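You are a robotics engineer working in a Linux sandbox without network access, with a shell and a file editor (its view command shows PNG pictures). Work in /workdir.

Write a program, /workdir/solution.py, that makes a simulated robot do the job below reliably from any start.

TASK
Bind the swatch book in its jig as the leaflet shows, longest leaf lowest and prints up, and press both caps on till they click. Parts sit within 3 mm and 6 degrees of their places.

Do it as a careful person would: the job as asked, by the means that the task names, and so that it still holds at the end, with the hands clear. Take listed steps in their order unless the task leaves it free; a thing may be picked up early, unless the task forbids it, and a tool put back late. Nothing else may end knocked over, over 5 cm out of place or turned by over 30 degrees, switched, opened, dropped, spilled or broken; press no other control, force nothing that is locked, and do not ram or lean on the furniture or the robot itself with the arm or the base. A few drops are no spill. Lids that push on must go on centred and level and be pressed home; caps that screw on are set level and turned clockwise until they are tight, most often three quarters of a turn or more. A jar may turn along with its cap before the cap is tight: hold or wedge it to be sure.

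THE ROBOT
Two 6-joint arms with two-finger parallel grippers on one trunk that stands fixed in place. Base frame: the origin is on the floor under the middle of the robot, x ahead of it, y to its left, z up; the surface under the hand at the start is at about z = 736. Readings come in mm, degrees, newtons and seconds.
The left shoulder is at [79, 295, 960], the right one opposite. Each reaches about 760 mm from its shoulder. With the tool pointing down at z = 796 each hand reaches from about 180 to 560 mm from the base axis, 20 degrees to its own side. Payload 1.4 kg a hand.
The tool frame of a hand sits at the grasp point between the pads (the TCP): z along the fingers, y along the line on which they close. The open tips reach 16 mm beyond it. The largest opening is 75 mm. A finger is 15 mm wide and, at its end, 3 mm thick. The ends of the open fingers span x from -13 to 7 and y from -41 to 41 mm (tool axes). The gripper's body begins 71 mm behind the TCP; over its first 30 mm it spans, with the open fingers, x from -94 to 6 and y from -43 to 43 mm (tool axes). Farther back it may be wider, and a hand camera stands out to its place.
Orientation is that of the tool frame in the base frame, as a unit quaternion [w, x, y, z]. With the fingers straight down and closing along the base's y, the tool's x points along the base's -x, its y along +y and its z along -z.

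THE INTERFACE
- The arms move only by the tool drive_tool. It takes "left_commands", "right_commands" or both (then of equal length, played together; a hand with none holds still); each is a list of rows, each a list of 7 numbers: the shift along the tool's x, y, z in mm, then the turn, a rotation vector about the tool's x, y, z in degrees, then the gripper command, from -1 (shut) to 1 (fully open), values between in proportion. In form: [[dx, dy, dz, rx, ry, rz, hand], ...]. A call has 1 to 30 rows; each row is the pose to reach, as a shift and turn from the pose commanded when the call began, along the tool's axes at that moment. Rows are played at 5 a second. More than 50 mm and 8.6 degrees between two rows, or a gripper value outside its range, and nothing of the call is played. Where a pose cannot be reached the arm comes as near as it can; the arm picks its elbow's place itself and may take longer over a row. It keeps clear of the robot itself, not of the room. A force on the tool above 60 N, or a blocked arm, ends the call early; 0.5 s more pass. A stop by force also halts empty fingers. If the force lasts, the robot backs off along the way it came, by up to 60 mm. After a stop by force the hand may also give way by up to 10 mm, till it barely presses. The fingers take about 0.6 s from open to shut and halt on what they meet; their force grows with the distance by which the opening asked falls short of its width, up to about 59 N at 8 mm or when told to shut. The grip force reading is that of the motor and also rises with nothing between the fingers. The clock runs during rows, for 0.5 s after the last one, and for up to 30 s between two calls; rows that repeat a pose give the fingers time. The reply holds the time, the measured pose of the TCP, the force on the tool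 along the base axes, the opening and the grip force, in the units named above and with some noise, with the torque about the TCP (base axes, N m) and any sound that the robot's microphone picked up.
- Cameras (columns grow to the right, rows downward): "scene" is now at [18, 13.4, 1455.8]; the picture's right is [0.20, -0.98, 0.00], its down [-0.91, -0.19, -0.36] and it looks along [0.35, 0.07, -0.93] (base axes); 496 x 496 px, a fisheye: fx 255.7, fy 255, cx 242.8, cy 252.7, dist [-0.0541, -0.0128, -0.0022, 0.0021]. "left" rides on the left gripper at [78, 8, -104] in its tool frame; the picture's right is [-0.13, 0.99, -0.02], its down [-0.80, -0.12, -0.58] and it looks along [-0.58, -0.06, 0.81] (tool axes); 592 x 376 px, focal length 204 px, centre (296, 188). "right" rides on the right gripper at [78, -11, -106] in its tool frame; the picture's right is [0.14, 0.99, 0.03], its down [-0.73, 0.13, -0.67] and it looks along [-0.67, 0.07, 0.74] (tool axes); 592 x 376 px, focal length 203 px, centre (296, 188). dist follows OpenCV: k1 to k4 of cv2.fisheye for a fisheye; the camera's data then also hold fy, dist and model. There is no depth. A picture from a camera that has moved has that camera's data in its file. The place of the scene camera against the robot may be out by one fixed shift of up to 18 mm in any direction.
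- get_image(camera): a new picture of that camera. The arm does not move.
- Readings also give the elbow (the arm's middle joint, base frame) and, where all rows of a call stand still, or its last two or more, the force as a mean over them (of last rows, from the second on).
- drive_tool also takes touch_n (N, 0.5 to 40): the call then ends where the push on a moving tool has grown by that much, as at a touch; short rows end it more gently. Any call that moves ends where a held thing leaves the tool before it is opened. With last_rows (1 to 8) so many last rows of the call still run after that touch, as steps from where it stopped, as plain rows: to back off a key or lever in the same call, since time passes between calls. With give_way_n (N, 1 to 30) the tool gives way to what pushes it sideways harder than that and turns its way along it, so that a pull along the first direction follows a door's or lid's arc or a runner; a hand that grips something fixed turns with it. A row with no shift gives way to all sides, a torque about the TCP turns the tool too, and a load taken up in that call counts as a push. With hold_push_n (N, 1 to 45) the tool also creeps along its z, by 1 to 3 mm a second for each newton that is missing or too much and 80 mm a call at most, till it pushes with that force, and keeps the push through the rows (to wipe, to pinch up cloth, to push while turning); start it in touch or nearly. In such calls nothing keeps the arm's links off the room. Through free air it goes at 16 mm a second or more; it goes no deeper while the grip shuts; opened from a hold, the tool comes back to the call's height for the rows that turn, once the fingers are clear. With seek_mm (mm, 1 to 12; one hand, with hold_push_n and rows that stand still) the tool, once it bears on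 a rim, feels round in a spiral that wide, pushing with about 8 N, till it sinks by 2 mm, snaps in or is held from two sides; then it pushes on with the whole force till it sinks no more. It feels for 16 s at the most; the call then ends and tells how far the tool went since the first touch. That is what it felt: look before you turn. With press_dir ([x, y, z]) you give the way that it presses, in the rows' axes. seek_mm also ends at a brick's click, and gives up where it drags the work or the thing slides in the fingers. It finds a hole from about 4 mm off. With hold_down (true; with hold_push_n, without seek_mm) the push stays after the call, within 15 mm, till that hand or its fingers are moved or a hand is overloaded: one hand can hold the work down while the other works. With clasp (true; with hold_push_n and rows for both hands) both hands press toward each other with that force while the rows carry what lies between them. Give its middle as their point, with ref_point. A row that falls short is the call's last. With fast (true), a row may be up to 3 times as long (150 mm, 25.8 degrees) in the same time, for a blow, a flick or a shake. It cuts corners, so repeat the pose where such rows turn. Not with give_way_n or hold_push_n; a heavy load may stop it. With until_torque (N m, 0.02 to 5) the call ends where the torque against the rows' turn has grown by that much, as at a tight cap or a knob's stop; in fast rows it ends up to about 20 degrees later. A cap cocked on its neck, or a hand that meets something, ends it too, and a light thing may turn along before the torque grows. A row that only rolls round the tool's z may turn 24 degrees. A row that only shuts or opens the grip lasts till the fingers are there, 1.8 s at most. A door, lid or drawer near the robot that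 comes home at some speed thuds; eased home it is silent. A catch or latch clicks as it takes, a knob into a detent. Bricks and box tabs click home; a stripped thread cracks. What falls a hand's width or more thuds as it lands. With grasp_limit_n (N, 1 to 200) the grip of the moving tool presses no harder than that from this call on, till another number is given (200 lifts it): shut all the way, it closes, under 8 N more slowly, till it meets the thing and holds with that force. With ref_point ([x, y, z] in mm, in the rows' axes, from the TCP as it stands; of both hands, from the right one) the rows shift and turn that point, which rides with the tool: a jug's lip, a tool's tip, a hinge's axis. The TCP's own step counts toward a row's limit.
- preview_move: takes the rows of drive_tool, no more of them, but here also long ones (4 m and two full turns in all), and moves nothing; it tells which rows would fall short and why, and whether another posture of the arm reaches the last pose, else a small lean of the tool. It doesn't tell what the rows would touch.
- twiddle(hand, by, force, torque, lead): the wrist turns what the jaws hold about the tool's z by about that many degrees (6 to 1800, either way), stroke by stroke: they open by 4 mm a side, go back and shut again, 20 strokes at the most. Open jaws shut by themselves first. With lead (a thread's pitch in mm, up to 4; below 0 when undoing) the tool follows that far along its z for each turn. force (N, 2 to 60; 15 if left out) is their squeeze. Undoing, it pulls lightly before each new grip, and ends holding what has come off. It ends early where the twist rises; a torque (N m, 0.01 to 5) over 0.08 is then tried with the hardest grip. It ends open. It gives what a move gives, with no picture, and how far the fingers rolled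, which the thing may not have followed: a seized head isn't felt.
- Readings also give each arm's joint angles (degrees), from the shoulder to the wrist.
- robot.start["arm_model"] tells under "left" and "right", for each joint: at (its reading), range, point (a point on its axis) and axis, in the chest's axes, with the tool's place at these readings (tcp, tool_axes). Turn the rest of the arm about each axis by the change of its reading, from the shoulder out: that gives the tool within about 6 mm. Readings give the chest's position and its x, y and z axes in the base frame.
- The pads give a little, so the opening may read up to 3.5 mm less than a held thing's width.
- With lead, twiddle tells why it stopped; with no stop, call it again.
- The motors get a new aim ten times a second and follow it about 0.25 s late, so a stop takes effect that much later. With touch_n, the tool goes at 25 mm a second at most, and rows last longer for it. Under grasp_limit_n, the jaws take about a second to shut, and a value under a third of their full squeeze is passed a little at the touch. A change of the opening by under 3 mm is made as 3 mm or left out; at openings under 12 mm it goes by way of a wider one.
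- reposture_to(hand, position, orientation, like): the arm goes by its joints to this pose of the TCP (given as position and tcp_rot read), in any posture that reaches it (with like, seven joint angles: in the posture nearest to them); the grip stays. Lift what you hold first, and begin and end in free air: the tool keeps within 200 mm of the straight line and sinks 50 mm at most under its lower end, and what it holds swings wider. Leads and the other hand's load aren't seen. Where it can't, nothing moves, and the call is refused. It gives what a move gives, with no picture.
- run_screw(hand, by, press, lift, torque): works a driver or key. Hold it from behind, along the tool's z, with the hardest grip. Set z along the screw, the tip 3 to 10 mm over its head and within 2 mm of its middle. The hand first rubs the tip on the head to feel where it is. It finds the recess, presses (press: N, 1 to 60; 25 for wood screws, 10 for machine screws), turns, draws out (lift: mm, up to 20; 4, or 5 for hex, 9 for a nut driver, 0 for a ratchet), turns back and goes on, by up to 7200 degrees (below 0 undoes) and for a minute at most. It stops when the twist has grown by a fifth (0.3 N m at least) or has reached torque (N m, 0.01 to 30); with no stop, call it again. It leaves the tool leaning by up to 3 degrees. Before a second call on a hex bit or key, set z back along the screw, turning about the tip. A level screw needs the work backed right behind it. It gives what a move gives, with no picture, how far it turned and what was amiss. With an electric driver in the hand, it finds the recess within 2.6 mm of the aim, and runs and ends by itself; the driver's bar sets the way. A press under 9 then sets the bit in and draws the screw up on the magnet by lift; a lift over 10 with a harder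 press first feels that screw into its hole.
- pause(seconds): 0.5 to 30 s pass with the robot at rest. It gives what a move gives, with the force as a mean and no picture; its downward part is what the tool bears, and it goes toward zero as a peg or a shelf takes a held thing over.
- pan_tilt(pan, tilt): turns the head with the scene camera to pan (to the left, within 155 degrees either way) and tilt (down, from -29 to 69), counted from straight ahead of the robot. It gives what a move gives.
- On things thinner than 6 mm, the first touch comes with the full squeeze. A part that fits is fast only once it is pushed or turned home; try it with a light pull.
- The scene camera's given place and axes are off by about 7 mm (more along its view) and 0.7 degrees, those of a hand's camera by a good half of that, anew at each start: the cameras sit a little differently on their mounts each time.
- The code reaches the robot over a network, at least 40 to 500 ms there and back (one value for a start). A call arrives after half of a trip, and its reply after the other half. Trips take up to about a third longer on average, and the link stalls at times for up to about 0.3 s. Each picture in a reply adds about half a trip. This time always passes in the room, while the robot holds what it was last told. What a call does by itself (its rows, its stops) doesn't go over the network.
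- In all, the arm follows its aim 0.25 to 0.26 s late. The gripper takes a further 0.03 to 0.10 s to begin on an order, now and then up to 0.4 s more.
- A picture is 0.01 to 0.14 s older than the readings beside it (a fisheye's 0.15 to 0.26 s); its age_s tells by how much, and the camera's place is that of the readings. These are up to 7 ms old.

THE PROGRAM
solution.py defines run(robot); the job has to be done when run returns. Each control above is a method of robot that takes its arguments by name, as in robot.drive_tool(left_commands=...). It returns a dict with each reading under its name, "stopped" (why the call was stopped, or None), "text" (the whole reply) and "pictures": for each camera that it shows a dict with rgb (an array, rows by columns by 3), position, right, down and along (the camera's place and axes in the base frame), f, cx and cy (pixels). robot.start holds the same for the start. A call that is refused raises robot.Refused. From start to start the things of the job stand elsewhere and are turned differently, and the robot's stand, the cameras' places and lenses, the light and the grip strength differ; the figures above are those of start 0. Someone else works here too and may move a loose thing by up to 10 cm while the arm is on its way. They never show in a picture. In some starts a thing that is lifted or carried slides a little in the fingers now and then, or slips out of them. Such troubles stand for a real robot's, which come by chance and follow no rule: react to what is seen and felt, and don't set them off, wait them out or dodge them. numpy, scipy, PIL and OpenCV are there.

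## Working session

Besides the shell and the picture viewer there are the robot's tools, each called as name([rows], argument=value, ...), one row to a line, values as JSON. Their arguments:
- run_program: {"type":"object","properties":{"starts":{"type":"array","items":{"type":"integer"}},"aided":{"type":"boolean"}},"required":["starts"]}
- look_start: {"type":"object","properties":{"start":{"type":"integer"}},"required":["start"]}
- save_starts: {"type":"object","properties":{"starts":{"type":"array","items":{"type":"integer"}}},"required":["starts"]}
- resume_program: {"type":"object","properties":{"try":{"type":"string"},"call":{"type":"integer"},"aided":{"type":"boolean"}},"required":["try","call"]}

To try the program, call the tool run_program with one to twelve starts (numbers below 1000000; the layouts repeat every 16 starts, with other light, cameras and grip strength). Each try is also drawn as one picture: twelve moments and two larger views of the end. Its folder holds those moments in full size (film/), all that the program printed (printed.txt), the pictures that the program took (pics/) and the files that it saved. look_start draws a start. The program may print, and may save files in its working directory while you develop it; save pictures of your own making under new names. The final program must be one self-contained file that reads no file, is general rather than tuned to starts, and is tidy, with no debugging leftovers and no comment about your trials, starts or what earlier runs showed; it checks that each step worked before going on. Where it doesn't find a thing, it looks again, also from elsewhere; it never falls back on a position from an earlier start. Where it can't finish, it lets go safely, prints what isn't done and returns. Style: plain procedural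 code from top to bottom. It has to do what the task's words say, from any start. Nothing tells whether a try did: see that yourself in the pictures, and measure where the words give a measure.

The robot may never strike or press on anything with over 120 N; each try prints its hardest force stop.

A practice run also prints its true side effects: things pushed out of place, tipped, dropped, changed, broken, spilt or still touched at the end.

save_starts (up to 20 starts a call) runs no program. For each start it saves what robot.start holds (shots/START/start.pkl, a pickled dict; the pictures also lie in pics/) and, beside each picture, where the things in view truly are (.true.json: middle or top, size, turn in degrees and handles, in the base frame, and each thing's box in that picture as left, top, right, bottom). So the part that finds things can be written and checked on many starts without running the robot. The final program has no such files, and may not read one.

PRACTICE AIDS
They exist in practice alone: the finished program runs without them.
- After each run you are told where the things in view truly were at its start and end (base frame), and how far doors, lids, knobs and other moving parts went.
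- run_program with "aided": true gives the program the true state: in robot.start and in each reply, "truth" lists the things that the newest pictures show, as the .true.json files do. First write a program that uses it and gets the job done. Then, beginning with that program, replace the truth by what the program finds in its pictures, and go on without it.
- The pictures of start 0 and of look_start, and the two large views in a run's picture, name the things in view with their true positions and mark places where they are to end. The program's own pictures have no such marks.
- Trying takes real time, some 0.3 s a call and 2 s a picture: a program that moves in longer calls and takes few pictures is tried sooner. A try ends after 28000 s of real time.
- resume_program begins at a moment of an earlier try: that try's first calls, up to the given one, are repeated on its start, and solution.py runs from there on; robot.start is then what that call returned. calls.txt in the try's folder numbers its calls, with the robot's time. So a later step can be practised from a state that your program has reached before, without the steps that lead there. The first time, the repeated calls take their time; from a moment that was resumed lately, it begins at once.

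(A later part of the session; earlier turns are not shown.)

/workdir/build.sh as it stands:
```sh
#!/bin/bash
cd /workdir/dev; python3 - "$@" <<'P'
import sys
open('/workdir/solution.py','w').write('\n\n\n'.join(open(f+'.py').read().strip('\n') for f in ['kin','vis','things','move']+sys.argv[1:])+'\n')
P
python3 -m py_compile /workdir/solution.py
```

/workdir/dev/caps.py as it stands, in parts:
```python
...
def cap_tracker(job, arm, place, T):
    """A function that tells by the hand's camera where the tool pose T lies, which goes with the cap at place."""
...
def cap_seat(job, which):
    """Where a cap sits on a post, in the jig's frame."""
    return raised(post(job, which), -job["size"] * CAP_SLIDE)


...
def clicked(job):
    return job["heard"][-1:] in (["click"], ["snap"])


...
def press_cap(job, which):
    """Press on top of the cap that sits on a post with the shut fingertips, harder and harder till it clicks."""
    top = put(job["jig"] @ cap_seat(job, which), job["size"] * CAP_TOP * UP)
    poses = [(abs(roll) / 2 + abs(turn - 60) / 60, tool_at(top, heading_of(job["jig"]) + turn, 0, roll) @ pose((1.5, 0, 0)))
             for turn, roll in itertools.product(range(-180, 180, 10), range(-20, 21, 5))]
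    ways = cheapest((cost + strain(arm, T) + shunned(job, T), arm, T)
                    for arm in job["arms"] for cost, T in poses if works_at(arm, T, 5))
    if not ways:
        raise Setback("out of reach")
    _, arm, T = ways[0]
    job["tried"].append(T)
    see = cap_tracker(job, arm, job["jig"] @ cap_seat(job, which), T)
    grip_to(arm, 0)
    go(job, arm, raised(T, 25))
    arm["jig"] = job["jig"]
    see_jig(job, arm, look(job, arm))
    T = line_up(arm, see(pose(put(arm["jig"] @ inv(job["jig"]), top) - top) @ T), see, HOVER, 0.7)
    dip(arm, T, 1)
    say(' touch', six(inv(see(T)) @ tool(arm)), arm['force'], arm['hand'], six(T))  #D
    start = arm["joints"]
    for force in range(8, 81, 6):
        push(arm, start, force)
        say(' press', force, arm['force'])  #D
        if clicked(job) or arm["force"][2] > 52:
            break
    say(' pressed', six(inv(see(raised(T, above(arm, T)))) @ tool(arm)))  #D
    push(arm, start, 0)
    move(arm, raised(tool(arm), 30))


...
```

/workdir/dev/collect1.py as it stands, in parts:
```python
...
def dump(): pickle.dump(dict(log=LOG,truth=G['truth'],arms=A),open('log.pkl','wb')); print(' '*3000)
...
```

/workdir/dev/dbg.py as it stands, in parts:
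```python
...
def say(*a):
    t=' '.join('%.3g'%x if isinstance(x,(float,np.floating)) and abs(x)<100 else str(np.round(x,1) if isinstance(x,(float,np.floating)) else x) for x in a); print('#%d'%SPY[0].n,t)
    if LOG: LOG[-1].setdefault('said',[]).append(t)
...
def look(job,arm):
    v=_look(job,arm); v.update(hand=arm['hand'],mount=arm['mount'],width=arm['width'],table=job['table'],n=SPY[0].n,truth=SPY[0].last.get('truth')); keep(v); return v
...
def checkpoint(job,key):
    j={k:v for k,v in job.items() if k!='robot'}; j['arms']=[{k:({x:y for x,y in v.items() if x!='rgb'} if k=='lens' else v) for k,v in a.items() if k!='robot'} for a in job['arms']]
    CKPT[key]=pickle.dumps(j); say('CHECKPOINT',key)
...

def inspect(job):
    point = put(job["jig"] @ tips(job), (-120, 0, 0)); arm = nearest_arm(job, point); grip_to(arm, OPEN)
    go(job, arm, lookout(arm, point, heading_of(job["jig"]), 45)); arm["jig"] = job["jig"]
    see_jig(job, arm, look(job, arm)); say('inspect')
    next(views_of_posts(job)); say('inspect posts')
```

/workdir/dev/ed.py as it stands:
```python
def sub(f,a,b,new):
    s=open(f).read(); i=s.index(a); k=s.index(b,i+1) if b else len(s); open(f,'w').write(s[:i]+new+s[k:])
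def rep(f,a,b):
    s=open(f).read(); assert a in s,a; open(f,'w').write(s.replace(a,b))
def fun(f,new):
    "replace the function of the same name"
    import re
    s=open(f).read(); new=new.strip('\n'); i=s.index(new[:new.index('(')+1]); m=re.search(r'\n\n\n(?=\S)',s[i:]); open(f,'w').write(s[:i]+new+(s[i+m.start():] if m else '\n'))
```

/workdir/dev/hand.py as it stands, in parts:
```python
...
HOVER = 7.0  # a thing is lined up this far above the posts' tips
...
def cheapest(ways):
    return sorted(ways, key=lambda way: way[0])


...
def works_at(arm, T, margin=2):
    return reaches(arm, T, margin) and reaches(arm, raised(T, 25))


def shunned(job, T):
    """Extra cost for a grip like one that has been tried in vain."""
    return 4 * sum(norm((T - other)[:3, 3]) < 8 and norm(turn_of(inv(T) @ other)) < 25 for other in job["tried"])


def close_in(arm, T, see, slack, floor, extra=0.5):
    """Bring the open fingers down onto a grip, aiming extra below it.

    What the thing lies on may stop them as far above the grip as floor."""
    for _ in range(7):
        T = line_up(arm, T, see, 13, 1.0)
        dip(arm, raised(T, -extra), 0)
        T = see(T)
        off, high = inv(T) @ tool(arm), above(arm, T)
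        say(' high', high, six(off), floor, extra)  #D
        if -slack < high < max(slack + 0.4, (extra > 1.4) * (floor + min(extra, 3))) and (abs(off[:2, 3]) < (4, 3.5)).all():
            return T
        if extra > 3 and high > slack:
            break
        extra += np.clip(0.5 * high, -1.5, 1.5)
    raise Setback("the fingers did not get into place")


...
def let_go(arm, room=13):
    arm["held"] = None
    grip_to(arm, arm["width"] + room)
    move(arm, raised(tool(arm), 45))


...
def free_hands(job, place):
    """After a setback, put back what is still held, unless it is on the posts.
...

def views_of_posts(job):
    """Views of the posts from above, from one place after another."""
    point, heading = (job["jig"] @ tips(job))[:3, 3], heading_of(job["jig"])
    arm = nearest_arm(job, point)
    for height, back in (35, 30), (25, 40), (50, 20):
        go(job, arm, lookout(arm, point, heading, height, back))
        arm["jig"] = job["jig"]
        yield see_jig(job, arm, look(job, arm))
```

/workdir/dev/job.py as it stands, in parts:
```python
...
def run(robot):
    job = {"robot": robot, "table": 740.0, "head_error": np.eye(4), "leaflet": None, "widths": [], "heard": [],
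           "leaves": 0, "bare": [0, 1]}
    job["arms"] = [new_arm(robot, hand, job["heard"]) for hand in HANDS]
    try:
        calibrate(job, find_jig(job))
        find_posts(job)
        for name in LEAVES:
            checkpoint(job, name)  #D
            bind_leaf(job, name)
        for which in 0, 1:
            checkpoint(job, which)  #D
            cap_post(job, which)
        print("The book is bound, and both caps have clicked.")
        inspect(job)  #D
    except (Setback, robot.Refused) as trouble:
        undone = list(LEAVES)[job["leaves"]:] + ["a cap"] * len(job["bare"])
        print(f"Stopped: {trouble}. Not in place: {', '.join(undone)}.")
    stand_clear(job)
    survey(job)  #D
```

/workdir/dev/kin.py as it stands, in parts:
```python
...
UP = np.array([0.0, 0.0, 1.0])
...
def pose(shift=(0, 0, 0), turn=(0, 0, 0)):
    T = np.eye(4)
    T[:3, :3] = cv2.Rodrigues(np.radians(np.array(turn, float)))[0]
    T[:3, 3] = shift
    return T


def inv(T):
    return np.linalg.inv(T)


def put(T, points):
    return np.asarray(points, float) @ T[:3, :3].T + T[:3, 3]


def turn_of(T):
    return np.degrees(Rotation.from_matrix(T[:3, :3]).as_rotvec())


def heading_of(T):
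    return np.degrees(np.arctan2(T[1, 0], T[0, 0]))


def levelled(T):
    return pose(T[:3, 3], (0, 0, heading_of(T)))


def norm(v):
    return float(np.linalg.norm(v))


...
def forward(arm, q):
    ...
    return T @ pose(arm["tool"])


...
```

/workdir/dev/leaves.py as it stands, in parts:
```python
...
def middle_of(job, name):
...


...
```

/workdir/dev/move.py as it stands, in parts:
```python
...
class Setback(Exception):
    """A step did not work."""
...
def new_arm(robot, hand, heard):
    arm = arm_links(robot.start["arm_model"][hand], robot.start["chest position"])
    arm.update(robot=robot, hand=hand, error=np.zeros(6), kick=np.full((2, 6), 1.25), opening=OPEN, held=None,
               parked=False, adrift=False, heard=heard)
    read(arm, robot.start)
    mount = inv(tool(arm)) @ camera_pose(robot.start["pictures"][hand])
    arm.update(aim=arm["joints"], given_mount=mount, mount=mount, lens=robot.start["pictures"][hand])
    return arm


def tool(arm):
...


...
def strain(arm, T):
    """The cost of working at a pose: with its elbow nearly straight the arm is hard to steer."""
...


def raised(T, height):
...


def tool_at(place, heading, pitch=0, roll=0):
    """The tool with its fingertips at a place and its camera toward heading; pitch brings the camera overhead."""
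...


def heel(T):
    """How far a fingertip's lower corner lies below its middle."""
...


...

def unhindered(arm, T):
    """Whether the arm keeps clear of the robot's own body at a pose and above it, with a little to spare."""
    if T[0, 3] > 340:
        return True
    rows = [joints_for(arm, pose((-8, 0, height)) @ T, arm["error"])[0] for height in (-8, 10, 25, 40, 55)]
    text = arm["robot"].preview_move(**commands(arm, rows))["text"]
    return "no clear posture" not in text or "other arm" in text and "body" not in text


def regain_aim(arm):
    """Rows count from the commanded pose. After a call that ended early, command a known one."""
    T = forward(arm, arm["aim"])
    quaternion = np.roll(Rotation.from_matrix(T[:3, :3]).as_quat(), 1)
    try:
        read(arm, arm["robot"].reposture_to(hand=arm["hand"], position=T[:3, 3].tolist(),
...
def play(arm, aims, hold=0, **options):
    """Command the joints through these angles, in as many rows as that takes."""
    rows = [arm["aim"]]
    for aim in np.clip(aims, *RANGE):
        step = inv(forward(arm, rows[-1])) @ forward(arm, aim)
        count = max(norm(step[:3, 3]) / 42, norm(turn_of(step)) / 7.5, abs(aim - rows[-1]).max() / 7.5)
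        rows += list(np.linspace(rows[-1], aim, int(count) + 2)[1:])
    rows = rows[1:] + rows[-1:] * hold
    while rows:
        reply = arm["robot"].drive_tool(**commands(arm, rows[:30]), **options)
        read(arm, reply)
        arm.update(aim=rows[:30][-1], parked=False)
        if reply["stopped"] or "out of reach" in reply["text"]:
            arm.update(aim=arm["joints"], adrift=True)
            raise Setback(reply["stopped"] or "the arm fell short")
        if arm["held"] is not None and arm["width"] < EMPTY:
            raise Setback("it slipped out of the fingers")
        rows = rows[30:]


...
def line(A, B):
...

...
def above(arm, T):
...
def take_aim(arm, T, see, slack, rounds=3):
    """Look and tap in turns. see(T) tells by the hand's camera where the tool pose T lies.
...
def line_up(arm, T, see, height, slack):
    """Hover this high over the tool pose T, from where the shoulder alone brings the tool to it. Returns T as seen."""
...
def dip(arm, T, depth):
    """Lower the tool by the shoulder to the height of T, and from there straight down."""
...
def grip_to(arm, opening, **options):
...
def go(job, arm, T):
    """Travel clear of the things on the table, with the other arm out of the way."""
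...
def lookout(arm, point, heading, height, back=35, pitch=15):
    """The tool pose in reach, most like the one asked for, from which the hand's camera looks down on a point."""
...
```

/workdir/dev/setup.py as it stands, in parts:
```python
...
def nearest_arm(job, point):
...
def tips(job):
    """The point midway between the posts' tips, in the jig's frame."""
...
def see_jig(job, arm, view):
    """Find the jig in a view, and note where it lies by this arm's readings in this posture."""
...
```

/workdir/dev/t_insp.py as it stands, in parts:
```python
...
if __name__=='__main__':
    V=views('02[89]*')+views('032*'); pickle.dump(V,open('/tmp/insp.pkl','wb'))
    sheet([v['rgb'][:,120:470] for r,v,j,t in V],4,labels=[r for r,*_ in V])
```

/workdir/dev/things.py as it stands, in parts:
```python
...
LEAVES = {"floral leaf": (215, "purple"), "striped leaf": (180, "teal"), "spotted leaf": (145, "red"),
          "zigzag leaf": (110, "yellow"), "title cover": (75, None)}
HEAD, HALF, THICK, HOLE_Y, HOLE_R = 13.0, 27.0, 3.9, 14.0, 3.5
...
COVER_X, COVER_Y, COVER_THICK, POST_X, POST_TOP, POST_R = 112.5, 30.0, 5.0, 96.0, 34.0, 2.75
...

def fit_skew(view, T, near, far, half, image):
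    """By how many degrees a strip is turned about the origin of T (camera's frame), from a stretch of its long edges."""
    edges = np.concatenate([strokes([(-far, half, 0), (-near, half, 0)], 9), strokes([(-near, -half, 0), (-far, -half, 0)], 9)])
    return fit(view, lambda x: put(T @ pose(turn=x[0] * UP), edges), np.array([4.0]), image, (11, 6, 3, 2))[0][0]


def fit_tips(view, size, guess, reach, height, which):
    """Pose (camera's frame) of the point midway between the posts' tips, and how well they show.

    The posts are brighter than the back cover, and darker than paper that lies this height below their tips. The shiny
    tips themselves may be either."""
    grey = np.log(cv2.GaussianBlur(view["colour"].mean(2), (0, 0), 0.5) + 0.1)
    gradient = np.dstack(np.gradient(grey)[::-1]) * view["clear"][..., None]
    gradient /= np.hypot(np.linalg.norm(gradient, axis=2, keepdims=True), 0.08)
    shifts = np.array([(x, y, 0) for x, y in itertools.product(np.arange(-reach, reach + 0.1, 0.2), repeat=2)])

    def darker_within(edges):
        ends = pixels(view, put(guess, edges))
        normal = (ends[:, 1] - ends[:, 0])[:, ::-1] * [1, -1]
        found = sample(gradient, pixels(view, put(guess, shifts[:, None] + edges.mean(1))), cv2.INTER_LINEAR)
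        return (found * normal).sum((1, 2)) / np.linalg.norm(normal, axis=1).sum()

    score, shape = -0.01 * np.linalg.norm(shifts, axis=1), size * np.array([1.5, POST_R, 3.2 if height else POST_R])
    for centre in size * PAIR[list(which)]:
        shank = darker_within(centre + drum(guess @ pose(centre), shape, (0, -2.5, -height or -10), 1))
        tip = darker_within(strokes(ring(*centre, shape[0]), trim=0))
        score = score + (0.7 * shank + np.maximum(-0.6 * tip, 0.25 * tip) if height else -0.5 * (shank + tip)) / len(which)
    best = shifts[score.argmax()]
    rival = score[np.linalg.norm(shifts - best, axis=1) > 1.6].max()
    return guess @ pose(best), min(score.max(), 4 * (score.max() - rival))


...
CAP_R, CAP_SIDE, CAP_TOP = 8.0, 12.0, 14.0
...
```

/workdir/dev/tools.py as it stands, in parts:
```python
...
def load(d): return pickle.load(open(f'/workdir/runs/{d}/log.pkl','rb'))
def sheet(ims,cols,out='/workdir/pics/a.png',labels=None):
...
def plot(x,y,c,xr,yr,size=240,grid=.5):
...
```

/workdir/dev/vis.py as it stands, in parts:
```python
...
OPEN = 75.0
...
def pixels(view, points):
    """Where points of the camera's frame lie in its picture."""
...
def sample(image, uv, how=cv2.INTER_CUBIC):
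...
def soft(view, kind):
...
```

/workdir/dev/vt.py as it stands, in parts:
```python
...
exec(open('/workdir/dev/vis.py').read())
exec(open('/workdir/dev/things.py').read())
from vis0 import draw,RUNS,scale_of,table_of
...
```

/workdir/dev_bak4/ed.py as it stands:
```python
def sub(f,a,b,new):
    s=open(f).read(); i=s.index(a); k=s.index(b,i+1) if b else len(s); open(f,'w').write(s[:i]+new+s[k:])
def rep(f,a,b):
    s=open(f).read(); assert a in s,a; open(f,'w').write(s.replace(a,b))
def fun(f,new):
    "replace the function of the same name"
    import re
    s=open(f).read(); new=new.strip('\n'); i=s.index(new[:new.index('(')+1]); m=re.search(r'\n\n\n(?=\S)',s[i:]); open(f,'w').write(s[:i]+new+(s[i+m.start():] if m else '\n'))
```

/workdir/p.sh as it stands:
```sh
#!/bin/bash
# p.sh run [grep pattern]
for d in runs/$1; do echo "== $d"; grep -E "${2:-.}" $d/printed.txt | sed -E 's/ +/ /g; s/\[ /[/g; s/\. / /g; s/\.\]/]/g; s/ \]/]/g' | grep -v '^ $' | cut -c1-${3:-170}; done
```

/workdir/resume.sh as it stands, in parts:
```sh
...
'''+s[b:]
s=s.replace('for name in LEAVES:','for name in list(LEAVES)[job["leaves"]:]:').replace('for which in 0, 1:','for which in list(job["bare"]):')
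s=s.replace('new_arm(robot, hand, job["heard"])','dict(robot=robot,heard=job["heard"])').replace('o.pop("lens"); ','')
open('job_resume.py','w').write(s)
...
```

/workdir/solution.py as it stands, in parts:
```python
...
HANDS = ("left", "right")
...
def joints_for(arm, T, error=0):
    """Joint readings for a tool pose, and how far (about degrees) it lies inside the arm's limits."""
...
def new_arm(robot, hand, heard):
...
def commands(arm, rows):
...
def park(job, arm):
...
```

```bash
cd /workdir/dev; python3 - <<'P'
from ed import *
sub('things.py','def fit_skew(','def fit_tips(','''def find_skew(view, T, image, near, far, half, reach):
    """By how many degrees a bright strip is turned about the origin of T, by its edges from near to far behind that."""
    x, y, side = (v.ravel() for v in np.meshgrid(np.linspace(-far, -near, 16), (0.5, 1, 2, 3), (1, -1)))
    turns = np.arange(-reach, reach, 0.1)
    inside, outside = (pixels(view, np.array([put(T @ pose(turn=turn * UP), np.c_[x, side * out, 0 * x]) for turn in turns]))
                       for out in (half - y, half + y))
    seen = sample(view["clear"], inside, cv2.INTER_NEAREST) * sample(view["clear"], outside, cv2.INTER_NEAREST)
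    return turns[((sample(image, inside) - sample(image, outside)) * seen).sum(1).argmax()]


''')
open('leaves.py','a').write('''

def askew(job):
    """How far the middle of the most skewed leaf lies beside the back cover's centre line."""
    point, size = put(job["jig"] @ job["book"], (-140, 0, 20)), job["size"]
    arm = nearest_arm(job, point)
    grip_to(arm, OPEN)
    view = visit_jig(job, arm, lookout(arm, point, heading_of(job["jig"]), 55))
    cover = view["jig"] @ raised(job["book"], 0.7 * COVER_THICK)
    job["book"] = job["book"] @ pose(turn=UP * find_skew(view, cover, -soft(view, "wood"), 100, 200, size * COVER_Y, 8))
    offsets = []
    for name, (length, colour) in list(LEAVES.items())[:3]:
        tail = size * (length - HEAD)
        skew = find_skew(view, view["jig"] @ seat(job, name), soft(view, colour), tail - 30, tail - 2, size * HALF, 4.5)
        offsets.append(abs(np.radians(skew) * middle_of(job, name)[0]))
    say('askew', np.array(offsets), heading_of(job["book"]))  #D
    return max(offsets)


def pinch_stack(job):
    """Even up the long leaves by pinching them together just above the back cover."""
    def see(_):
        see_jig(job, arm, look(job, arm))
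        return arm["jig"] @ top @ grip

    def see_level(_):
        T = see(None)
        say(' stack', above(arm, T))  #D
        return raised(T, above(arm, T))

    top = seat(job, "spotted leaf") @ pose((-112 * job["size"], 0, 0))
    grips = [tool_at((0, 0, 0), turn, pitch) for turn in (0, 180) for pitch in range(-30, 31, 5)]
    arm, grip = best_reach(job, [(heel(grip), raised(grip, heel(grip))) for grip in grips], job["jig"] @ top)
    grip_to(arm, OPEN)
    visit_jig(job, arm, raised(job["jig"] @ top @ grip, 30))
    dip(arm, line_up(arm, arm["jig"] @ top @ grip, see, HOVER + THICK, 1.0), 2.6 * THICK * job["size"])
    take_aim(arm, None, see_level, 0.8)
    grip_to(arm, 0, grasp_limit_n=15)
    say('stack width', arm['width'])  #D
    let_go(arm, 18)


def square_stack(job):
    """Whether the leaves lie square on the back cover, after evening them up as often as it takes."""
    job["tried"] = []
    for tolerance in 1.6, 1.8, 2.0, 2.3, 2.6, 2.8:
        try:
            free_hands(job, None)
            if askew(job) < tolerance:
                return True
            pinch_stack(job)
        except Setback as setback:
            say('SETBACK', setback)  #D
            print(f"squaring the leaves: {setback}")
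    return False
''')
fun('hand.py','''
def views_of_posts(job):
    """Views of the posts from above, from one place after another."""
    point, heading = (job["jig"] @ tips(job))[:3, 3], heading_of(job["jig"])
    arm = nearest_arm(job, point)
    for height, back in (35, 30), (25, 40), (50, 20):
        yield visit_jig(job, arm, lookout(arm, point, heading, height, back))
''')
rep('hand.py','def views_of_posts(','''def visit_jig(job, arm, T):
    go(job, arm, T)
    arm["jig"] = job["jig"]
    return see_jig(job, arm, look(job, arm))


def views_of_posts(''')
rep('hand.py','def close_in(','''def best_reach(job, choices, place):
    """The best arm and choice out of (cost, tool pose in the frame of place)."""
    ways = cheapest((cost + strain(arm, place @ T) + shunned(job, place @ T), arm, T)
                    for arm in job["arms"] for cost, T in choices if works_at(arm, raised(place @ T, -8), 4))
    for _, arm, T in ways:
        if unhindered(arm, place @ T):
            job["tried"].append(place @ T)
            return arm, T
    raise Setback("out of reach")


def close_in(''')
sub('caps.py','    top = put(job["jig"] @ cap_seat','    dip(arm, T, 1)','''    top = job["size"] * CAP_TOP * UP
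    choices = [(abs(roll) / 2 + abs(turn - 60) / 60, tool_at(top, turn, 0, roll) @ pose((1.5, 0, 0)))
               for turn, roll in itertools.product(range(-180, 180, 10), range(-20, 21, 5))]
    arm, touch = best_reach(job, choices, job["jig"] @ cap_seat(job, which))
    grip_to(arm, 0)
    visit_jig(job, arm, raised(job["jig"] @ cap_seat(job, which) @ touch, 25))
    place = levelled(arm["jig"] @ cap_seat(job, which))
    see = cap_tracker(job, arm, place, place @ touch)
    T = line_up(arm, place @ touch, see, HOVER, 0.7)
''')
rep('job.py','''        for which in 0, 1:
''','''        checkpoint(job, "square")  #D
        square_stack(job)
        for which in 0, 1:
''')
rep('job.py','''        print("The book is bound, and both caps have clicked.")
        inspect(job)  #D
''','''        print("The book is bound, and both caps have clicked.")
        if not square_stack(job):
            print("Not done: the leaves do not lie square.")
        next(views_of_posts(job))  #D
''')
sub('dbg.py','\ndef inspect',None,'')
P
cat > t_skew.py <<'E'
from vt import *
def seat(job, name): return raised(job["book"], job["size"] * (COVER_THICK + THICK * (1 + list(LEAVES).index(name))))
for r,v,job,t in pickle.load(open('/tmp/insp.pkl','rb')):
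    s=job['size']; c=find_skew(v,v['jig']@raised(job['book'],3.5),-soft(v,'wood'),100,200,s*COVER_Y,8); job['book']=job['book']@pose(turn=c*UP)
    print(r,round(c,1),np.round([find_skew(v,v['jig']@seat(job,n),soft(v,col),s*(L-HEAD)-30,s*(L-HEAD)-2,s*HALF,4.5) for n,(L,col) in list(LEAVES.items())[:4]],1))
E
python3 -W ignore t_skew.py; cd ..; ./resume.sh 032_start1602 zig; python3 dev/lint.py
```

```text
028_start11 -2.0 [0.5 0.5 0.8 1.9]
029_start1605 -0.2 [-0.1  0.1 -0.4 -0. ]
029_start1608 0.2 [-0.2 -0.3 -1.   0.1]
032_start1600 -0.1 [ 0.1  0.3 -0.3  0.9]
032_start1609 -0.2 [ 0.1 -0.1 -0.6  0.2]
032_start1610 -0.0 [-0.4  0.3 -0.9 -0.2]
032_start1614 0.3 [-0.3 -0.3 -0.5  0.5]
['236']
unused {'find_jig', 'new_arm', 'calibrate', 'find_posts'}
long [472, 498, 539, 1054, 1196, 1274, 1506, 1520, 1662, 1688, 1692, 1694] 1725 lines
```

resume_program(try="032_start1602", call=236, aided=true)

```text
start 1602: the program ran to its end; ended at 555 s after 117 calls; force stops 0; side effects: none; picture: runs/034_start1602/film.png
truly, at the start (base frame, mm): floral swatch leaf middle [289.0, 464.0, 757.0], turned -73.0 degrees; striped swatch leaf middle [372.0, -198.0, 759.0], turned 75.0 degrees; spotted swatch leaf middle [376.0, 493.0, 754.0], turned -72.0 degrees; zigzag swatch leaf middle [202.0, 438.0, 750.0], turned -75.0 degrees; title cover middle [465.0, -223.0, 759.0], turned 68.0 degrees; post cap middle [443.0, 72.0, 744.0], turned -15.0 degrees; post cap middle [281.0, 13.0, 744.0], turned 123.0 degrees; long leaf rest middle [346.0, 455.0, 746.0], turned -108.0 degrees; short leaf rest middle [417.0, -210.0, 747.0], turned -105.0 degrees; back cover middle [371.0, 123.0, 760.0], turned -83.0 degrees
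truly, at the end (base frame, mm): floral swatch leaf middle [370.0, 125.0, 750.0], turned -84.0 degrees; striped swatch leaf middle [365.0, 143.0, 754.0], turned -85.0 degrees; spotted swatch leaf middle [367.0, 160.0, 758.0], turned -83.0 degrees; zigzag swatch leaf middle [195.0, 439.0, 741.0], turned -67.0 degrees; title cover middle [465.0, -223.0, 759.0], turned 68.0 degrees; long leaf rest middle [350.0, 456.0, 746.0], turned -110.0 degrees; short leaf rest middle [417.0, -210.0, 747.0], turned -105.0 degrees
```

```bash
cd /workdir; ./p.sh '034*' 'SETB|REPLY|askew|stack|CHECK|press|touch|book|Error|line' 120 | grep -v 'press [0-9]'; cd dev; python3 -W ignore score.py '034*'
```

```text
== runs/034_start1602
#0 CHECKPOINT zigzag leaf
#93 REPLY ["left hand out of reach, approached as far as the arm can: row 1 (row 1: the arm would meet the robot's body;
#93 SETBACK the arm fell short
#97 REPLY ["left hand out of reach, approached as far as the arm can: row 1 (row 1: the arm would meet the robot's body;
#97 SETBACK the arm fell short
#99 REPLY ["left hand out of reach, approached as far as the arm can: row 28 (row 28: the arm would meet the robot's bod
#99 SETBACK the arm fell short
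#101 REPLY ["left hand out of reach, approached as far as the arm can: row 28 (row 28: the arm would meet the robot's bo
#101 SETBACK the arm fell short
#103 REPLY ["left hand out of reach, approached as far as the arm can: row 29 (row 29: the arm would meet the robot's bo
#103 SETBACK the arm fell short
#105 REPLY ["left hand out of reach, approached as far as the arm can: row 28 (row 28: the arm would meet the robot's bo
#105 SETBACK the arm fell short
#107 REPLY ["left hand out of reach, approached as far as the arm can: row 29 (row 29: the arm would meet the robot's bo
#107 SETBACK the arm fell short
#109 REPLY ["left hand out of reach, approached as far as the arm can: row 28 (row 28: the arm would meet the robot's bo
#109 SETBACK the arm fell short
#111 REPLY ["left hand out of reach, approached as far as the arm can: row 29 (row 29: the arm would meet the robot's bo
#111 SETBACK the arm fell short
#113 REPLY ["left hand out of reach, approached as far as the arm can: row 29 (row 29: the arm would meet the robot's bo
#113 SETBACK the arm fell short
034_start1602 L2 FAIL  #113 setbacks [('93', 'the arm fell short'), ('97', 'the arm fell short'), ('99', 'the arm fell short'), ('101', 'the arm fell short'), ('103', 'the arm fell short'), ('105', 'the arm fell short')]  dips 0 picks 0/0 
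     0.6,0.7,-1 1.4,3.5,-2 0.3,-0.5,0 280.4,136.2,16 -427.2,-51.1,151 caps [-26.0, -26.0] moved {'long ': 0, 'short': 0, 'back ': 0}
```

```bash
cd /workdir; ./p.sh '034*' . 400 | sed 's/hand out of reach, approached as far as the arm can//' | grep -v SETB | head -12 | cut -c1-150; cd dev; python3 -W ignore - <<'P'
from tools import *
D=load('034_start1602')
for e in D['log']:
    if 'joints' in e: print(e['n'],e['joints'].round(1),e['width'])
print(D['job']['arms'][0]['error'],D['job']['arms'][0]['aim'])
P
sed -n '325,336p' ../runs/034_start1602/calls.txt | tr '\n' ';'; cat ../runs/025*/printed.txt | head -20 | cut -c1-600
```

```text
== runs/034_start1602
#0 CHECKPOINT zigzag leaf
#3 scene zigzag leaf [(0.67, array([218., 366])), (0.6, array([197., 482])), (0.5, array([242., 350])), (0.44, array([267., 388])), (0.42, array([151.
#7 found zigzag leaf 0.984 [163.9 490.1 751.4 -1.2 -3.3 114.2]
#88 spots 228
#93 REPLY ["left : row 1 (row 1: the arm would meet the robot's body; short by 3.0 mm and 0.0 degrees)"]
zigzag leaf: the arm fell short
#97 REPLY ["left : row 1 (row 1: the arm would meet the robot's body; short by 5.0 mm and 0.0 degrees)"]
zigzag leaf: the arm fell short
#99 REPLY ["left : row 28 (row 28: the arm would meet the robot's body; short by 11.0 mm and 1.0 degrees)"]
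zigzag leaf: the arm fell short
#101 REPLY ["left : row 28 (row 28: the arm would meet the robot's body; short by 9.0 mm and 1.0 degrees)"]
7 [ 55.6  -6.2 139.2  52.2  11.4 -52.7] 66.8
[ 1.76  0.46 -1.8   3.5   0.86 -0.98] [ 53.65   1.41 107.84  66.84  -1.     1.74]
325 468.7 s preview_move;326 468.8 s preview_move;327 469.8 s drive_tool;328 476.4 s drive_tool;329 477.4 s drive_tool;330 477.5 s preview_move;331 484.1 s drive_tool;332 490.7 s drive_tool;333 491.5 s drive_tool;334 491.6 s preview_move;335 497.9 s drive_tool;336 497.9 s preview_move;[[-148.0, 173.0], [-88.0, 118.0], [0.0, 0.0], [2.0, 175.0], [-88.0, 88.0], [2.0, 178.0], [-118.0, 118.0]]
                                                                                                                                                                                                                                                                                                                                                                                                                                                                                                                                                                                                                        
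```

```bash
cd /workdir; cat > dev/exp8.py <<'E'
def run(robot):
    import pickle
    L,R=[new_arm(robot,h,[]) for h in HANDS]; job=dict(table=738)
    park(job,L); park(job,R); rng=np.random.default_rng(1); D=[]
    while len(D)<1500:
        T=tool_at((rng.uniform(150,330),rng.uniform(-50,560),rng.uniform(740,900)),rng.uniform(0,360),rng.uniform(-35,35),rng.uniform(-15,15)); q,room=joints_for(L,T)
        if room>0: D.append((q,robot.preview_move(**commands(L,[q]))['text']))
    pickle.dump((D,{k:v for k,v in L.items() if k not in('robot','lens')}),open('body.pkl','wb'))
    print(' '*3000)
E
./build.sh exp8; sed -i '/#D$/d' solution.py
```

```text
(no output)
```

run_program(starts=[2], aided=true)

```text
start 2: the program ran to its end; ended at 526 s after 1502 calls; force stops 0; side effects: none; picture: runs/035_start2/film.png
truly, at the start (base frame, mm): floral swatch leaf middle [289.0, 464.0, 757.0], turned -73.0 degrees; striped swatch leaf middle [372.0, -198.0, 759.0], turned 75.0 degrees; spotted swatch leaf middle [375.0, 490.0, 754.0], turned -72.0 degrees; zigzag swatch leaf middle [202.0, 438.0, 750.0], turned -75.0 degrees; title cover middle [465.0, -223.0, 759.0], turned 68.0 degrees; post cap middle [443.0, 72.0, 744.0], turned -15.0 degrees; post cap middle [281.0, 13.0, 744.0], turned 123.0 degrees; long leaf rest middle [346.0, 455.0, 746.0], turned -108.0 degrees; short leaf rest middle [417.0, -210.0, 747.0], turned -105.0 degrees; back cover middle [371.0, 123.0, 760.0], turned -83.0 degrees
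truly, at the end (base frame, mm): floral swatch leaf middle [289.0, 464.0, 757.0], turned -73.0 degrees; striped swatch leaf middle [372.0, -198.0, 759.0], turned 75.0 degrees; spotted swatch leaf middle [375.0, 490.0, 754.0], turned -72.0 degrees; zigzag swatch leaf middle [202.0, 438.0, 750.0], turned -75.0 degrees; title cover middle [465.0, -223.0, 759.0], turned 68.0 degrees; post cap middle [443.0, 72.0, 744.0], turned -15.0 degrees; post cap middle [281.0, 13.0, 744.0], turned 123.0 degrees; long leaf rest middle [346.0, 455.0, 746.0], turned -108.0 degrees; short leaf rest middle [417.0, -210.0, 747.0], turned -105.0 degrees
```

```bash
cd /workdir/dev; python3 -W ignore - <<'P'
from vt import *
import collections,re
D,L=pickle.load(open(glob.glob('../runs/035*/body.pkl')[0],'rb'))
for k,n in collections.Counter(re.sub(r'[-\d.]+','#',t)[:230] for q,t in D).most_common(6): print(n,k)
Q=np.array([d[0] for d in D]); Ts=np.array([forward(L,q) for q in Q]); hit=np.array(['body' in d[1] for d in D]); ncp=np.array(['no clear' in d[1] for d in D]); print(hit.mean(),ncp.mean(),(hit&~ncp).sum())
ims=[]
for p in (85,8,-110),(-44,0,-166),(-60,0,-90):
    P=np.array([put(T,p) for T in Ts])
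    ims+= [plot(P[:,1]-250,P[:,0]-200,np.where(hit,0,3),400,200,400,50)]
P=np.array([put(T,(85,8,-110)) for T in Ts]); m=P[:,1]<380
ims+=[plot(P[m,0]-200,P[m,2]-950,np.where(hit,0,3)[m],200,200,400,50)]
sheet(ims,2)
P
```

```text
1068 every row is in reach
162 left hand would fall short: row # (row #: the arm would meet the robot's body; short by # mm and # degrees; no clear posture reaches the last pose from here)
120 left hand would fall short: row # (row #: the arm would meet the robot's body; short by # mm and # degrees; no clear posture reaches the last pose from here; it does with the tool turned by [#, #, #] degrees about the base axes)
78 left hand would fall short: row # (row #: the arm would meet the robot's body; short by # mm and # degrees; another posture of the arm reaches the last pose)
61 left hand would fall short: row # (row #: joint # at its end (# is at the shoulder); short by # mm and # degrees; another posture of the arm reaches the last pose)
6 left hand would fall short: row # (row #: joint # at its end (# is at the shoulder); short by # mm and # degrees; no clear posture reaches the last pose from here; it does with the tool turned by [#, #, #] degrees about the base a
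0.24 0.19466666666666665 78
```

View /workdir/pics/a.png

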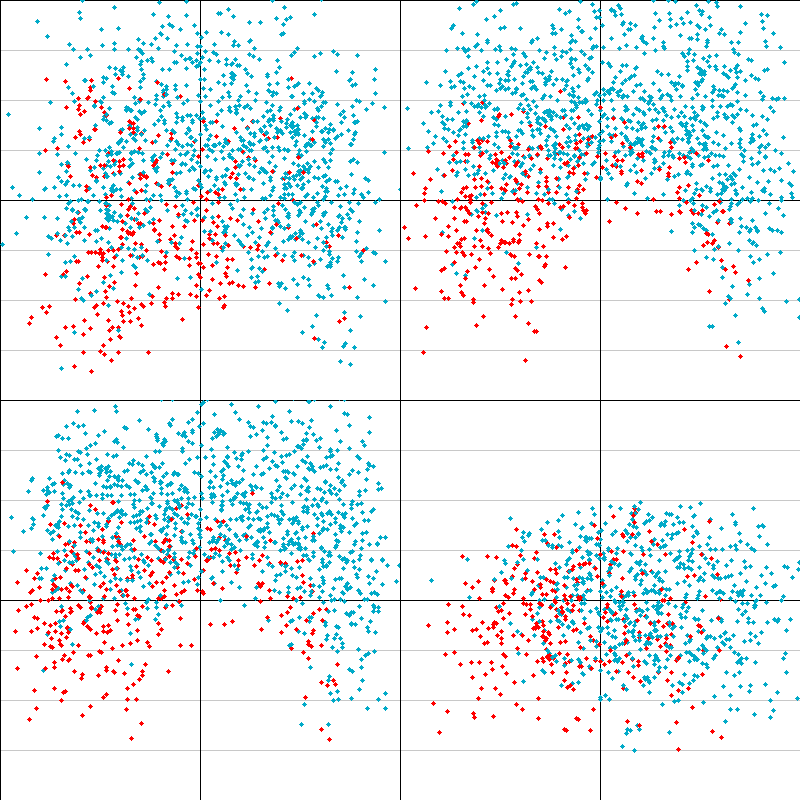

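```bash
cd /workdir/dev; cat > body.py <<'E'
from vt import *
from scipy.optimize import minimize
D,L=pickle.load(open(glob.glob('/workdir/runs/035*/body.pkl')[0],'rb'))
Q=np.array([d[0] for d in D]); Ts=np.array([forward(L,q) for q in Q]); ncp=np.array(['no clear' in d[1] for d in D]); ok=np.array(['every row' in d[1] for d in D])
def gap(x,Ts,soft=0):
    S=x[:-8].reshape(-1,4); a,b,Y,z0,z1,R,zt,cx=x[-8:]
    P=np.einsum('nij,kj->nki',Ts[:,:3,:3],S[:,:3])+Ts[:,None,:3,3]
    def sd(*d): d=np.stack(d,-1); return np.linalg.norm(np.maximum(d,0),axis=-1)+np.minimum(d.max(-1),0)
    g=np.concatenate([sd(P[...,0]-a+b*(P[...,1]/300)**2,P[...,1]-Y,z0-P[...,2],P[...,2]-z1)-S[:,3],sd(np.hypot(P[...,0]-cx,P[...,1]-300)-R,z0-P[...,2],P[...,2]-zt)-S[:,3]],1)
    return -soft*np.log(np.exp(-g/soft).sum(1)) if soft else g.min(1)
if __name__=='__main__':
    m=ncp|ok; y=np.where(ok,1,-1)[m]; rng=np.random.default_rng(0); best=None
    x0=np.array([85,8,-110,30, -44,0,-150,50, -80,0,-90,45, 0,0,-90,45, -44,45,-90,25, -44,-45,-90,25, 0,0,-10,30, 150,20,370,870,895,60,1000,60.])
    for t in range(4):
        x=x0+rng.normal(0,12,len(x0))
        for w in 12,5,2.5:
            f=lambda x:np.logaddexp(0,-y*gap(x,Ts[m],w)/w).sum()+(((x-x0)/40)**2).sum()
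            r=minimize(f,x,method='L-BFGS-B',options=dict(maxiter=60)); x=r.x
        print(round(r.fun),(gap(x,Ts[m],2.5)*y<0).sum())
        if best is None or r.fun<best[0]: best=r.fun,x
    x=best[1]; np.save('body.npy',x); print(x[:-8].reshape(-1,4).round(),x[-8:].round()); g=gap(x,Ts,2.5); print('other posture',np.percentile(g[~m],[0,10,25,50,75]),np.sort((g[m]*y))[:10])
E
python3 -W ignore body.py
```

```text
53 15
84 33
84 33
85 34
[[  87.    8. -131.   26.]
 [ -44.   -0. -150.   51.]
 [ -56.  -21.  -81.   57.]
 [  -5.   44.  -58.   35.]
 [ -51.   44.  -54.   37.]
 [ -13.  -27.  -24.   40.]
 [  -9.   33.   -6.   27.]] [ 160.    4.  422.  818.  856.   57. 1019.   54.]
other posture [-10.04   1.53  10.16  24.69  44.98] [-5.94 -5.84 -5.55 -3.39 -2.72 -1.88 -1.72 -1.6  -1.48 -0.83]
```

```bash
cd /workdir; ./build.sh setup hand leaves caps job dbg; cd dev; python3 -W ignore - <<'P'
from off import *
from body import gap
X=np.load('body.npy'); job=load('034_start1602')['job']; arm=job['arms'][0]; job['tried']=[]
g=lambda Ts:gap(X,np.array([forward(arm,joints_for(arm,T,arm['error'])[0]) for T in Ts]),2.5)
S['unhindered']=lambda a,T:g([pose((-8,0,h))@T for h in(-8,10,25,40,55)]).min()>0
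def follow(a,poses,hold=0):
    G=g(poses); i=G.argmin(); print('n',len(poses),'min',G[i].round(),'at',i,poses[i][:3,3].round(),joints_for(a,poses[i])[0].round(),'end',poses[-1][:3,3].round(),joints_for(a,poses[-1])[0].round(),G[-12:].round()); a['joints']=joints_for(a,poses[-1],a['error'])[0]
S['follow']=follow; arm['adrift']=False; job['arms'][1]['parked']=True
place=pose((163.9,490.1,751.4),(0,0,114.2)); name='zigzag leaf'; mid=put(place,middle_of(job,name))
for h in 100,60:
    arm['parked']=False; park(job,arm); go(job,arm,lookout(arm,mid,114,h,30+middle_of(job,name)[0]))
for pitch in 0,10,20:
    T=place@tool_at((-20,0,-4),180,pitch); print(S['unhindered'](arm,T)); arm['parked']=False; park(job,arm); go(job,arm,raised(T,45))
P
```

```text
n 22 min 96.0 at 0 [200. 502. 965.] [ 55.   2. 105.  71.  -1.   0.] end [200. 500. 961.] [ 55.   4. 105.  71.  -0.   0.] [146. 146. 146. 144. 139. 132. 123. 115. 107. 101.  98.  97.]
n 37 min 9.0 at 36 [191. 474. 864.] [ 33.  -7. 142.  49. -11. 110.] end [191. 474. 864.] [ 33.  -7. 142.  49. -11. 110.] [82. 83. 83. 80. 73. 62. 49. 35. 23. 15. 10.  9.]
n 49 min 11.0 at 0 [194. 474. 865.] [ 33.  -7. 141.  49. -11. 109.] end [200. 500. 961.] [ 55.   4. 105.  71.  -0.   0.] [145. 146. 146. 144. 139. 132. 123. 115. 107. 101.  98.  97.]
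n 24 min 10.0 at 23 [173. 449. 827.] [ 41.  15. 130.  48.  -7.  26.] end [173. 449. 827.] [ 41.  15. 130.  48.  -7.  26.] [96. 81. 65. 48. 34. 22. 15. 12. 12. 11. 10. 10.]
True
n 34 min 12.0 at 0 [175. 449. 829.] [ 41.  15. 130.  49.  -7.  26.] end [200. 500. 961.] [ 55.   4. 105.  71.  -0.   0.] [144. 146. 146. 144. 139. 132. 123. 115. 107. 101.  98.  97.]
n 35 min 1.0 at 34 [172. 472. 808.] [ 66.   6. 141.  33.  -0. -48.] end [172. 472. 808.] [ 66.   6. 141.  33.  -0. -48.] [37. 26. 17. 11.  9.  9.  9.  8.  5.  3.  1.  1.]
True
n 43 min 1.0 at 0 [173. 472. 810.] [ 66.   6. 141.  33.   0. -48.] end [200. 500. 961.] [ 55.   4. 105.  71.  -0.   0.] [145. 146. 146. 144. 139. 132. 123. 115. 107. 101.  98.  97.]
n 34 min 12.0 at 33 [171. 474. 808.] [ 71.  14. 135.  39.   7. -42.] end [171. 474. 808.] [ 71.  14. 135.  39.   7. -42.] [40. 30. 22. 18. 17. 17. 17. 16. 15. 13. 12. 12.]
True
n 41 min 12.0 at 0 [172. 474. 810.] [ 71.  14. 134.  39.   7. -43.] end [200. 500. 961.] [ 55.   4. 105.  71.  -0.   0.] [146. 146. 146. 144. 139. 132. 123. 115. 107. 101.  98.  97.]
n 33 min 21.0 at 30 [175. 477. 815.] [ 74.  22. 127.  47.  13. -38.] end [170. 477. 807.] [ 75.  23. 128.  45.  12. -37.] [43. 35. 28. 25. 23. 22. 22. 22. 22. 21. 22. 22.]
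```

```bash
cd /workdir/dev; python3 - <<'P'
from ed import *
fun('move.py','''
def unhindered(arm, T):
    """Whether the arm keeps clear of the robot's own body at a pose and above it, with a little to spare."""
    def clear(height):
        row = joints_for(arm, pose((*(14 * inward / norm(inward)), height)) @ T, arm["error"])[0]
        text = arm["robot"].preview_move(**commands(arm, [row]))["text"]
        return "no clear posture" not in text or "other arm" in text

    if any(norm((T - other)[:2, 3]) < 25 and norm(turn_of(inv(T) @ other)) < 12 for other in arm["hitches"]):
        return False
    x, y = abs(arm["base"][:2])
    inward = [x, np.clip(T[1, 3], -y, y)] - T[:2, 3]
    return T[0, 3] > 340 or all(clear(height) for height in (-8, 48, 20))
''')
rep('move.py','arm.update(aim=arm["joints"], adrift=True)','arm.update(aim=arm["joints"], adrift=True, hitches=arm["hitches"] + [tool(arm)] * ("body" in reply["text"]))')
rep('move.py','adrift=False, heard=heard)','adrift=False, hitches=[], heard=heard)')
P
cd ..; sed -i 's/dict(robot=robot,heard/dict(robot=robot,hitches=[],heard/' resume.sh; ./resume.sh 032_start1602 zig
```

```text
['236']
```

resume_program(try="032_start1602", call=236, aided=true)

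```text
start 1602: the program ran to its end; ended at 1429 s after 1405 calls; force stops 0; side effects: none; picture: runs/036_start1602/film.png
truly, at the start (base frame, mm): floral swatch leaf middle [289.0, 464.0, 757.0], turned -73.0 degrees; striped swatch leaf middle [372.0, -198.0, 759.0], turned 75.0 degrees; spotted swatch leaf middle [376.0, 493.0, 754.0], turned -72.0 degrees; zigzag swatch leaf middle [202.0, 438.0, 750.0], turned -75.0 degrees; title cover middle [465.0, -223.0, 759.0], turned 68.0 degrees; post cap middle [443.0, 72.0, 744.0], turned -15.0 degrees; post cap middle [281.0, 13.0, 744.0], turned 123.0 degrees; long leaf rest middle [346.0, 455.0, 746.0], turned -108.0 degrees; short leaf rest middle [417.0, -210.0, 747.0], turned -105.0 degrees; back cover middle [371.0, 123.0, 760.0], turned -83.0 degrees
truly, at the end (base frame, mm): floral swatch leaf middle [370.0, 125.0, 750.0], turned -83.0 degrees; striped swatch leaf middle [368.0, 143.0, 754.0], turned -83.0 degrees; spotted swatch leaf middle [366.0, 161.0, 758.0], turned -83.0 degrees; zigzag swatch leaf middle [364.0, 178.0, 762.0], turned -84.0 degrees; title cover middle [362.0, 196.0, 766.0], turned -84.0 degrees; post cap middle [374.0, 222.0, 776.0], turned -76.0 degrees; post cap middle [345.0, 219.0, 776.0], turned 153.0 degrees; long leaf rest middle [402.0, 394.0, 746.0], turned -108.0 degrees; short leaf rest middle [416.0, -210.0, 747.0], turned -105.0 degrees; back cover middle [371.0, 123.0, 760.0], turned -83.0 degrees
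```

```bash
cd /workdir; ./p.sh '036*' 'SETB|REPLY|askew|stack|CHECK|press|touch|book|Error|line|take' 120 | grep -v 'press [0-9]' | head -50; cd dev; python3 -W ignore score.py '036*'
```

```text
== runs/036_start1602
#0 CHECKPOINT zigzag leaf
#171 take left [-17.3 -0 13.3 -0 -170 -0] 1 [162.7 493.1 748.7 -1.2 -4.9 114.2]
#189 SETBACK the fingers did not get into place
#382 take left [-18.6 -0 12.6 -0 -175 -0] 1 [189.5 483.2 748.6 -2.1 -4.7 98.9]
#397 SETBACK the fingers did not get into place
#595 take left [-27.3 -0 13.3 -0 -170 -0] 1 [214.7 470.9 745.6 0.9 -0.6 83.6]
#944 take right [-38.6 -0 12.6 -0 -175 -0] 1 [319.5 -46.3 743.1 -0.2 0.2 53.3]
#972 take left [-41.4 0 12.6 179.8 0 7.9] 1 [262.8 141.3 744 -1.1 0.6 97.1]
#1003 CHECKPOINT title cover
#1022 take right [-32.7 0 10.8 179.3 0 15.7] 1 [456.2 -243.5 765.1 -1.2 -0.7 -110.5]
#1058 take left [-41.4 0 12.6 179.8 0 7.9] 1 [246.9 122.1 744.8 -0.6 0.7 127.3]
#1088 CHECKPOINT square
#1091 askew [0 2.58 0.74] -0.287
#1100 stack -10.8
#1102 stack width 54.2
#1107 askew [0 0.14 0.42] -0.187
#1107 CHECKPOINT 0
#1304 touch [-0.5 -0.2 -1.7 -0.5 -0.1 0.1] [-2.1, -0.3, 4.1] left [344.9 221.6 803.7 34.1 176.7 0]
#1308 REPLY ['heard: snap']
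#1309 pressed [-0.4 -0.2 -1.6 -0.4 -0.2 0.3]
#1315 CHECKPOINT 1
#1385 touch [0.7 -0.1 -2.4 -0.7 0.3 0.1] [-1.1, -1.1, 4.5] left [371.9 226 804.2 34.1 176.7 0]
#1390 REPLY ['heard: snap']
#1391 pressed [0.5 -0 -2.3 -0.6 0.7 0.2]
The book is bound, and both caps have clicked.
#1400 askew [0 0 0.53] -0.226
036_start1602 L2 BOUND  #1400 setbacks [('189', 'the fingers did not ge'), ('397', 'the fingers did not ge')]  dips 5 picks 14/8 
     0.6,0.7,0 1.0,0.5,0 1.4,0.3,0 0.8,0.2,-1 1.2,0.0,-1 caps [6.0, 6.0] moved {'long ': 80, 'short': 1, 'back ': 0}
```

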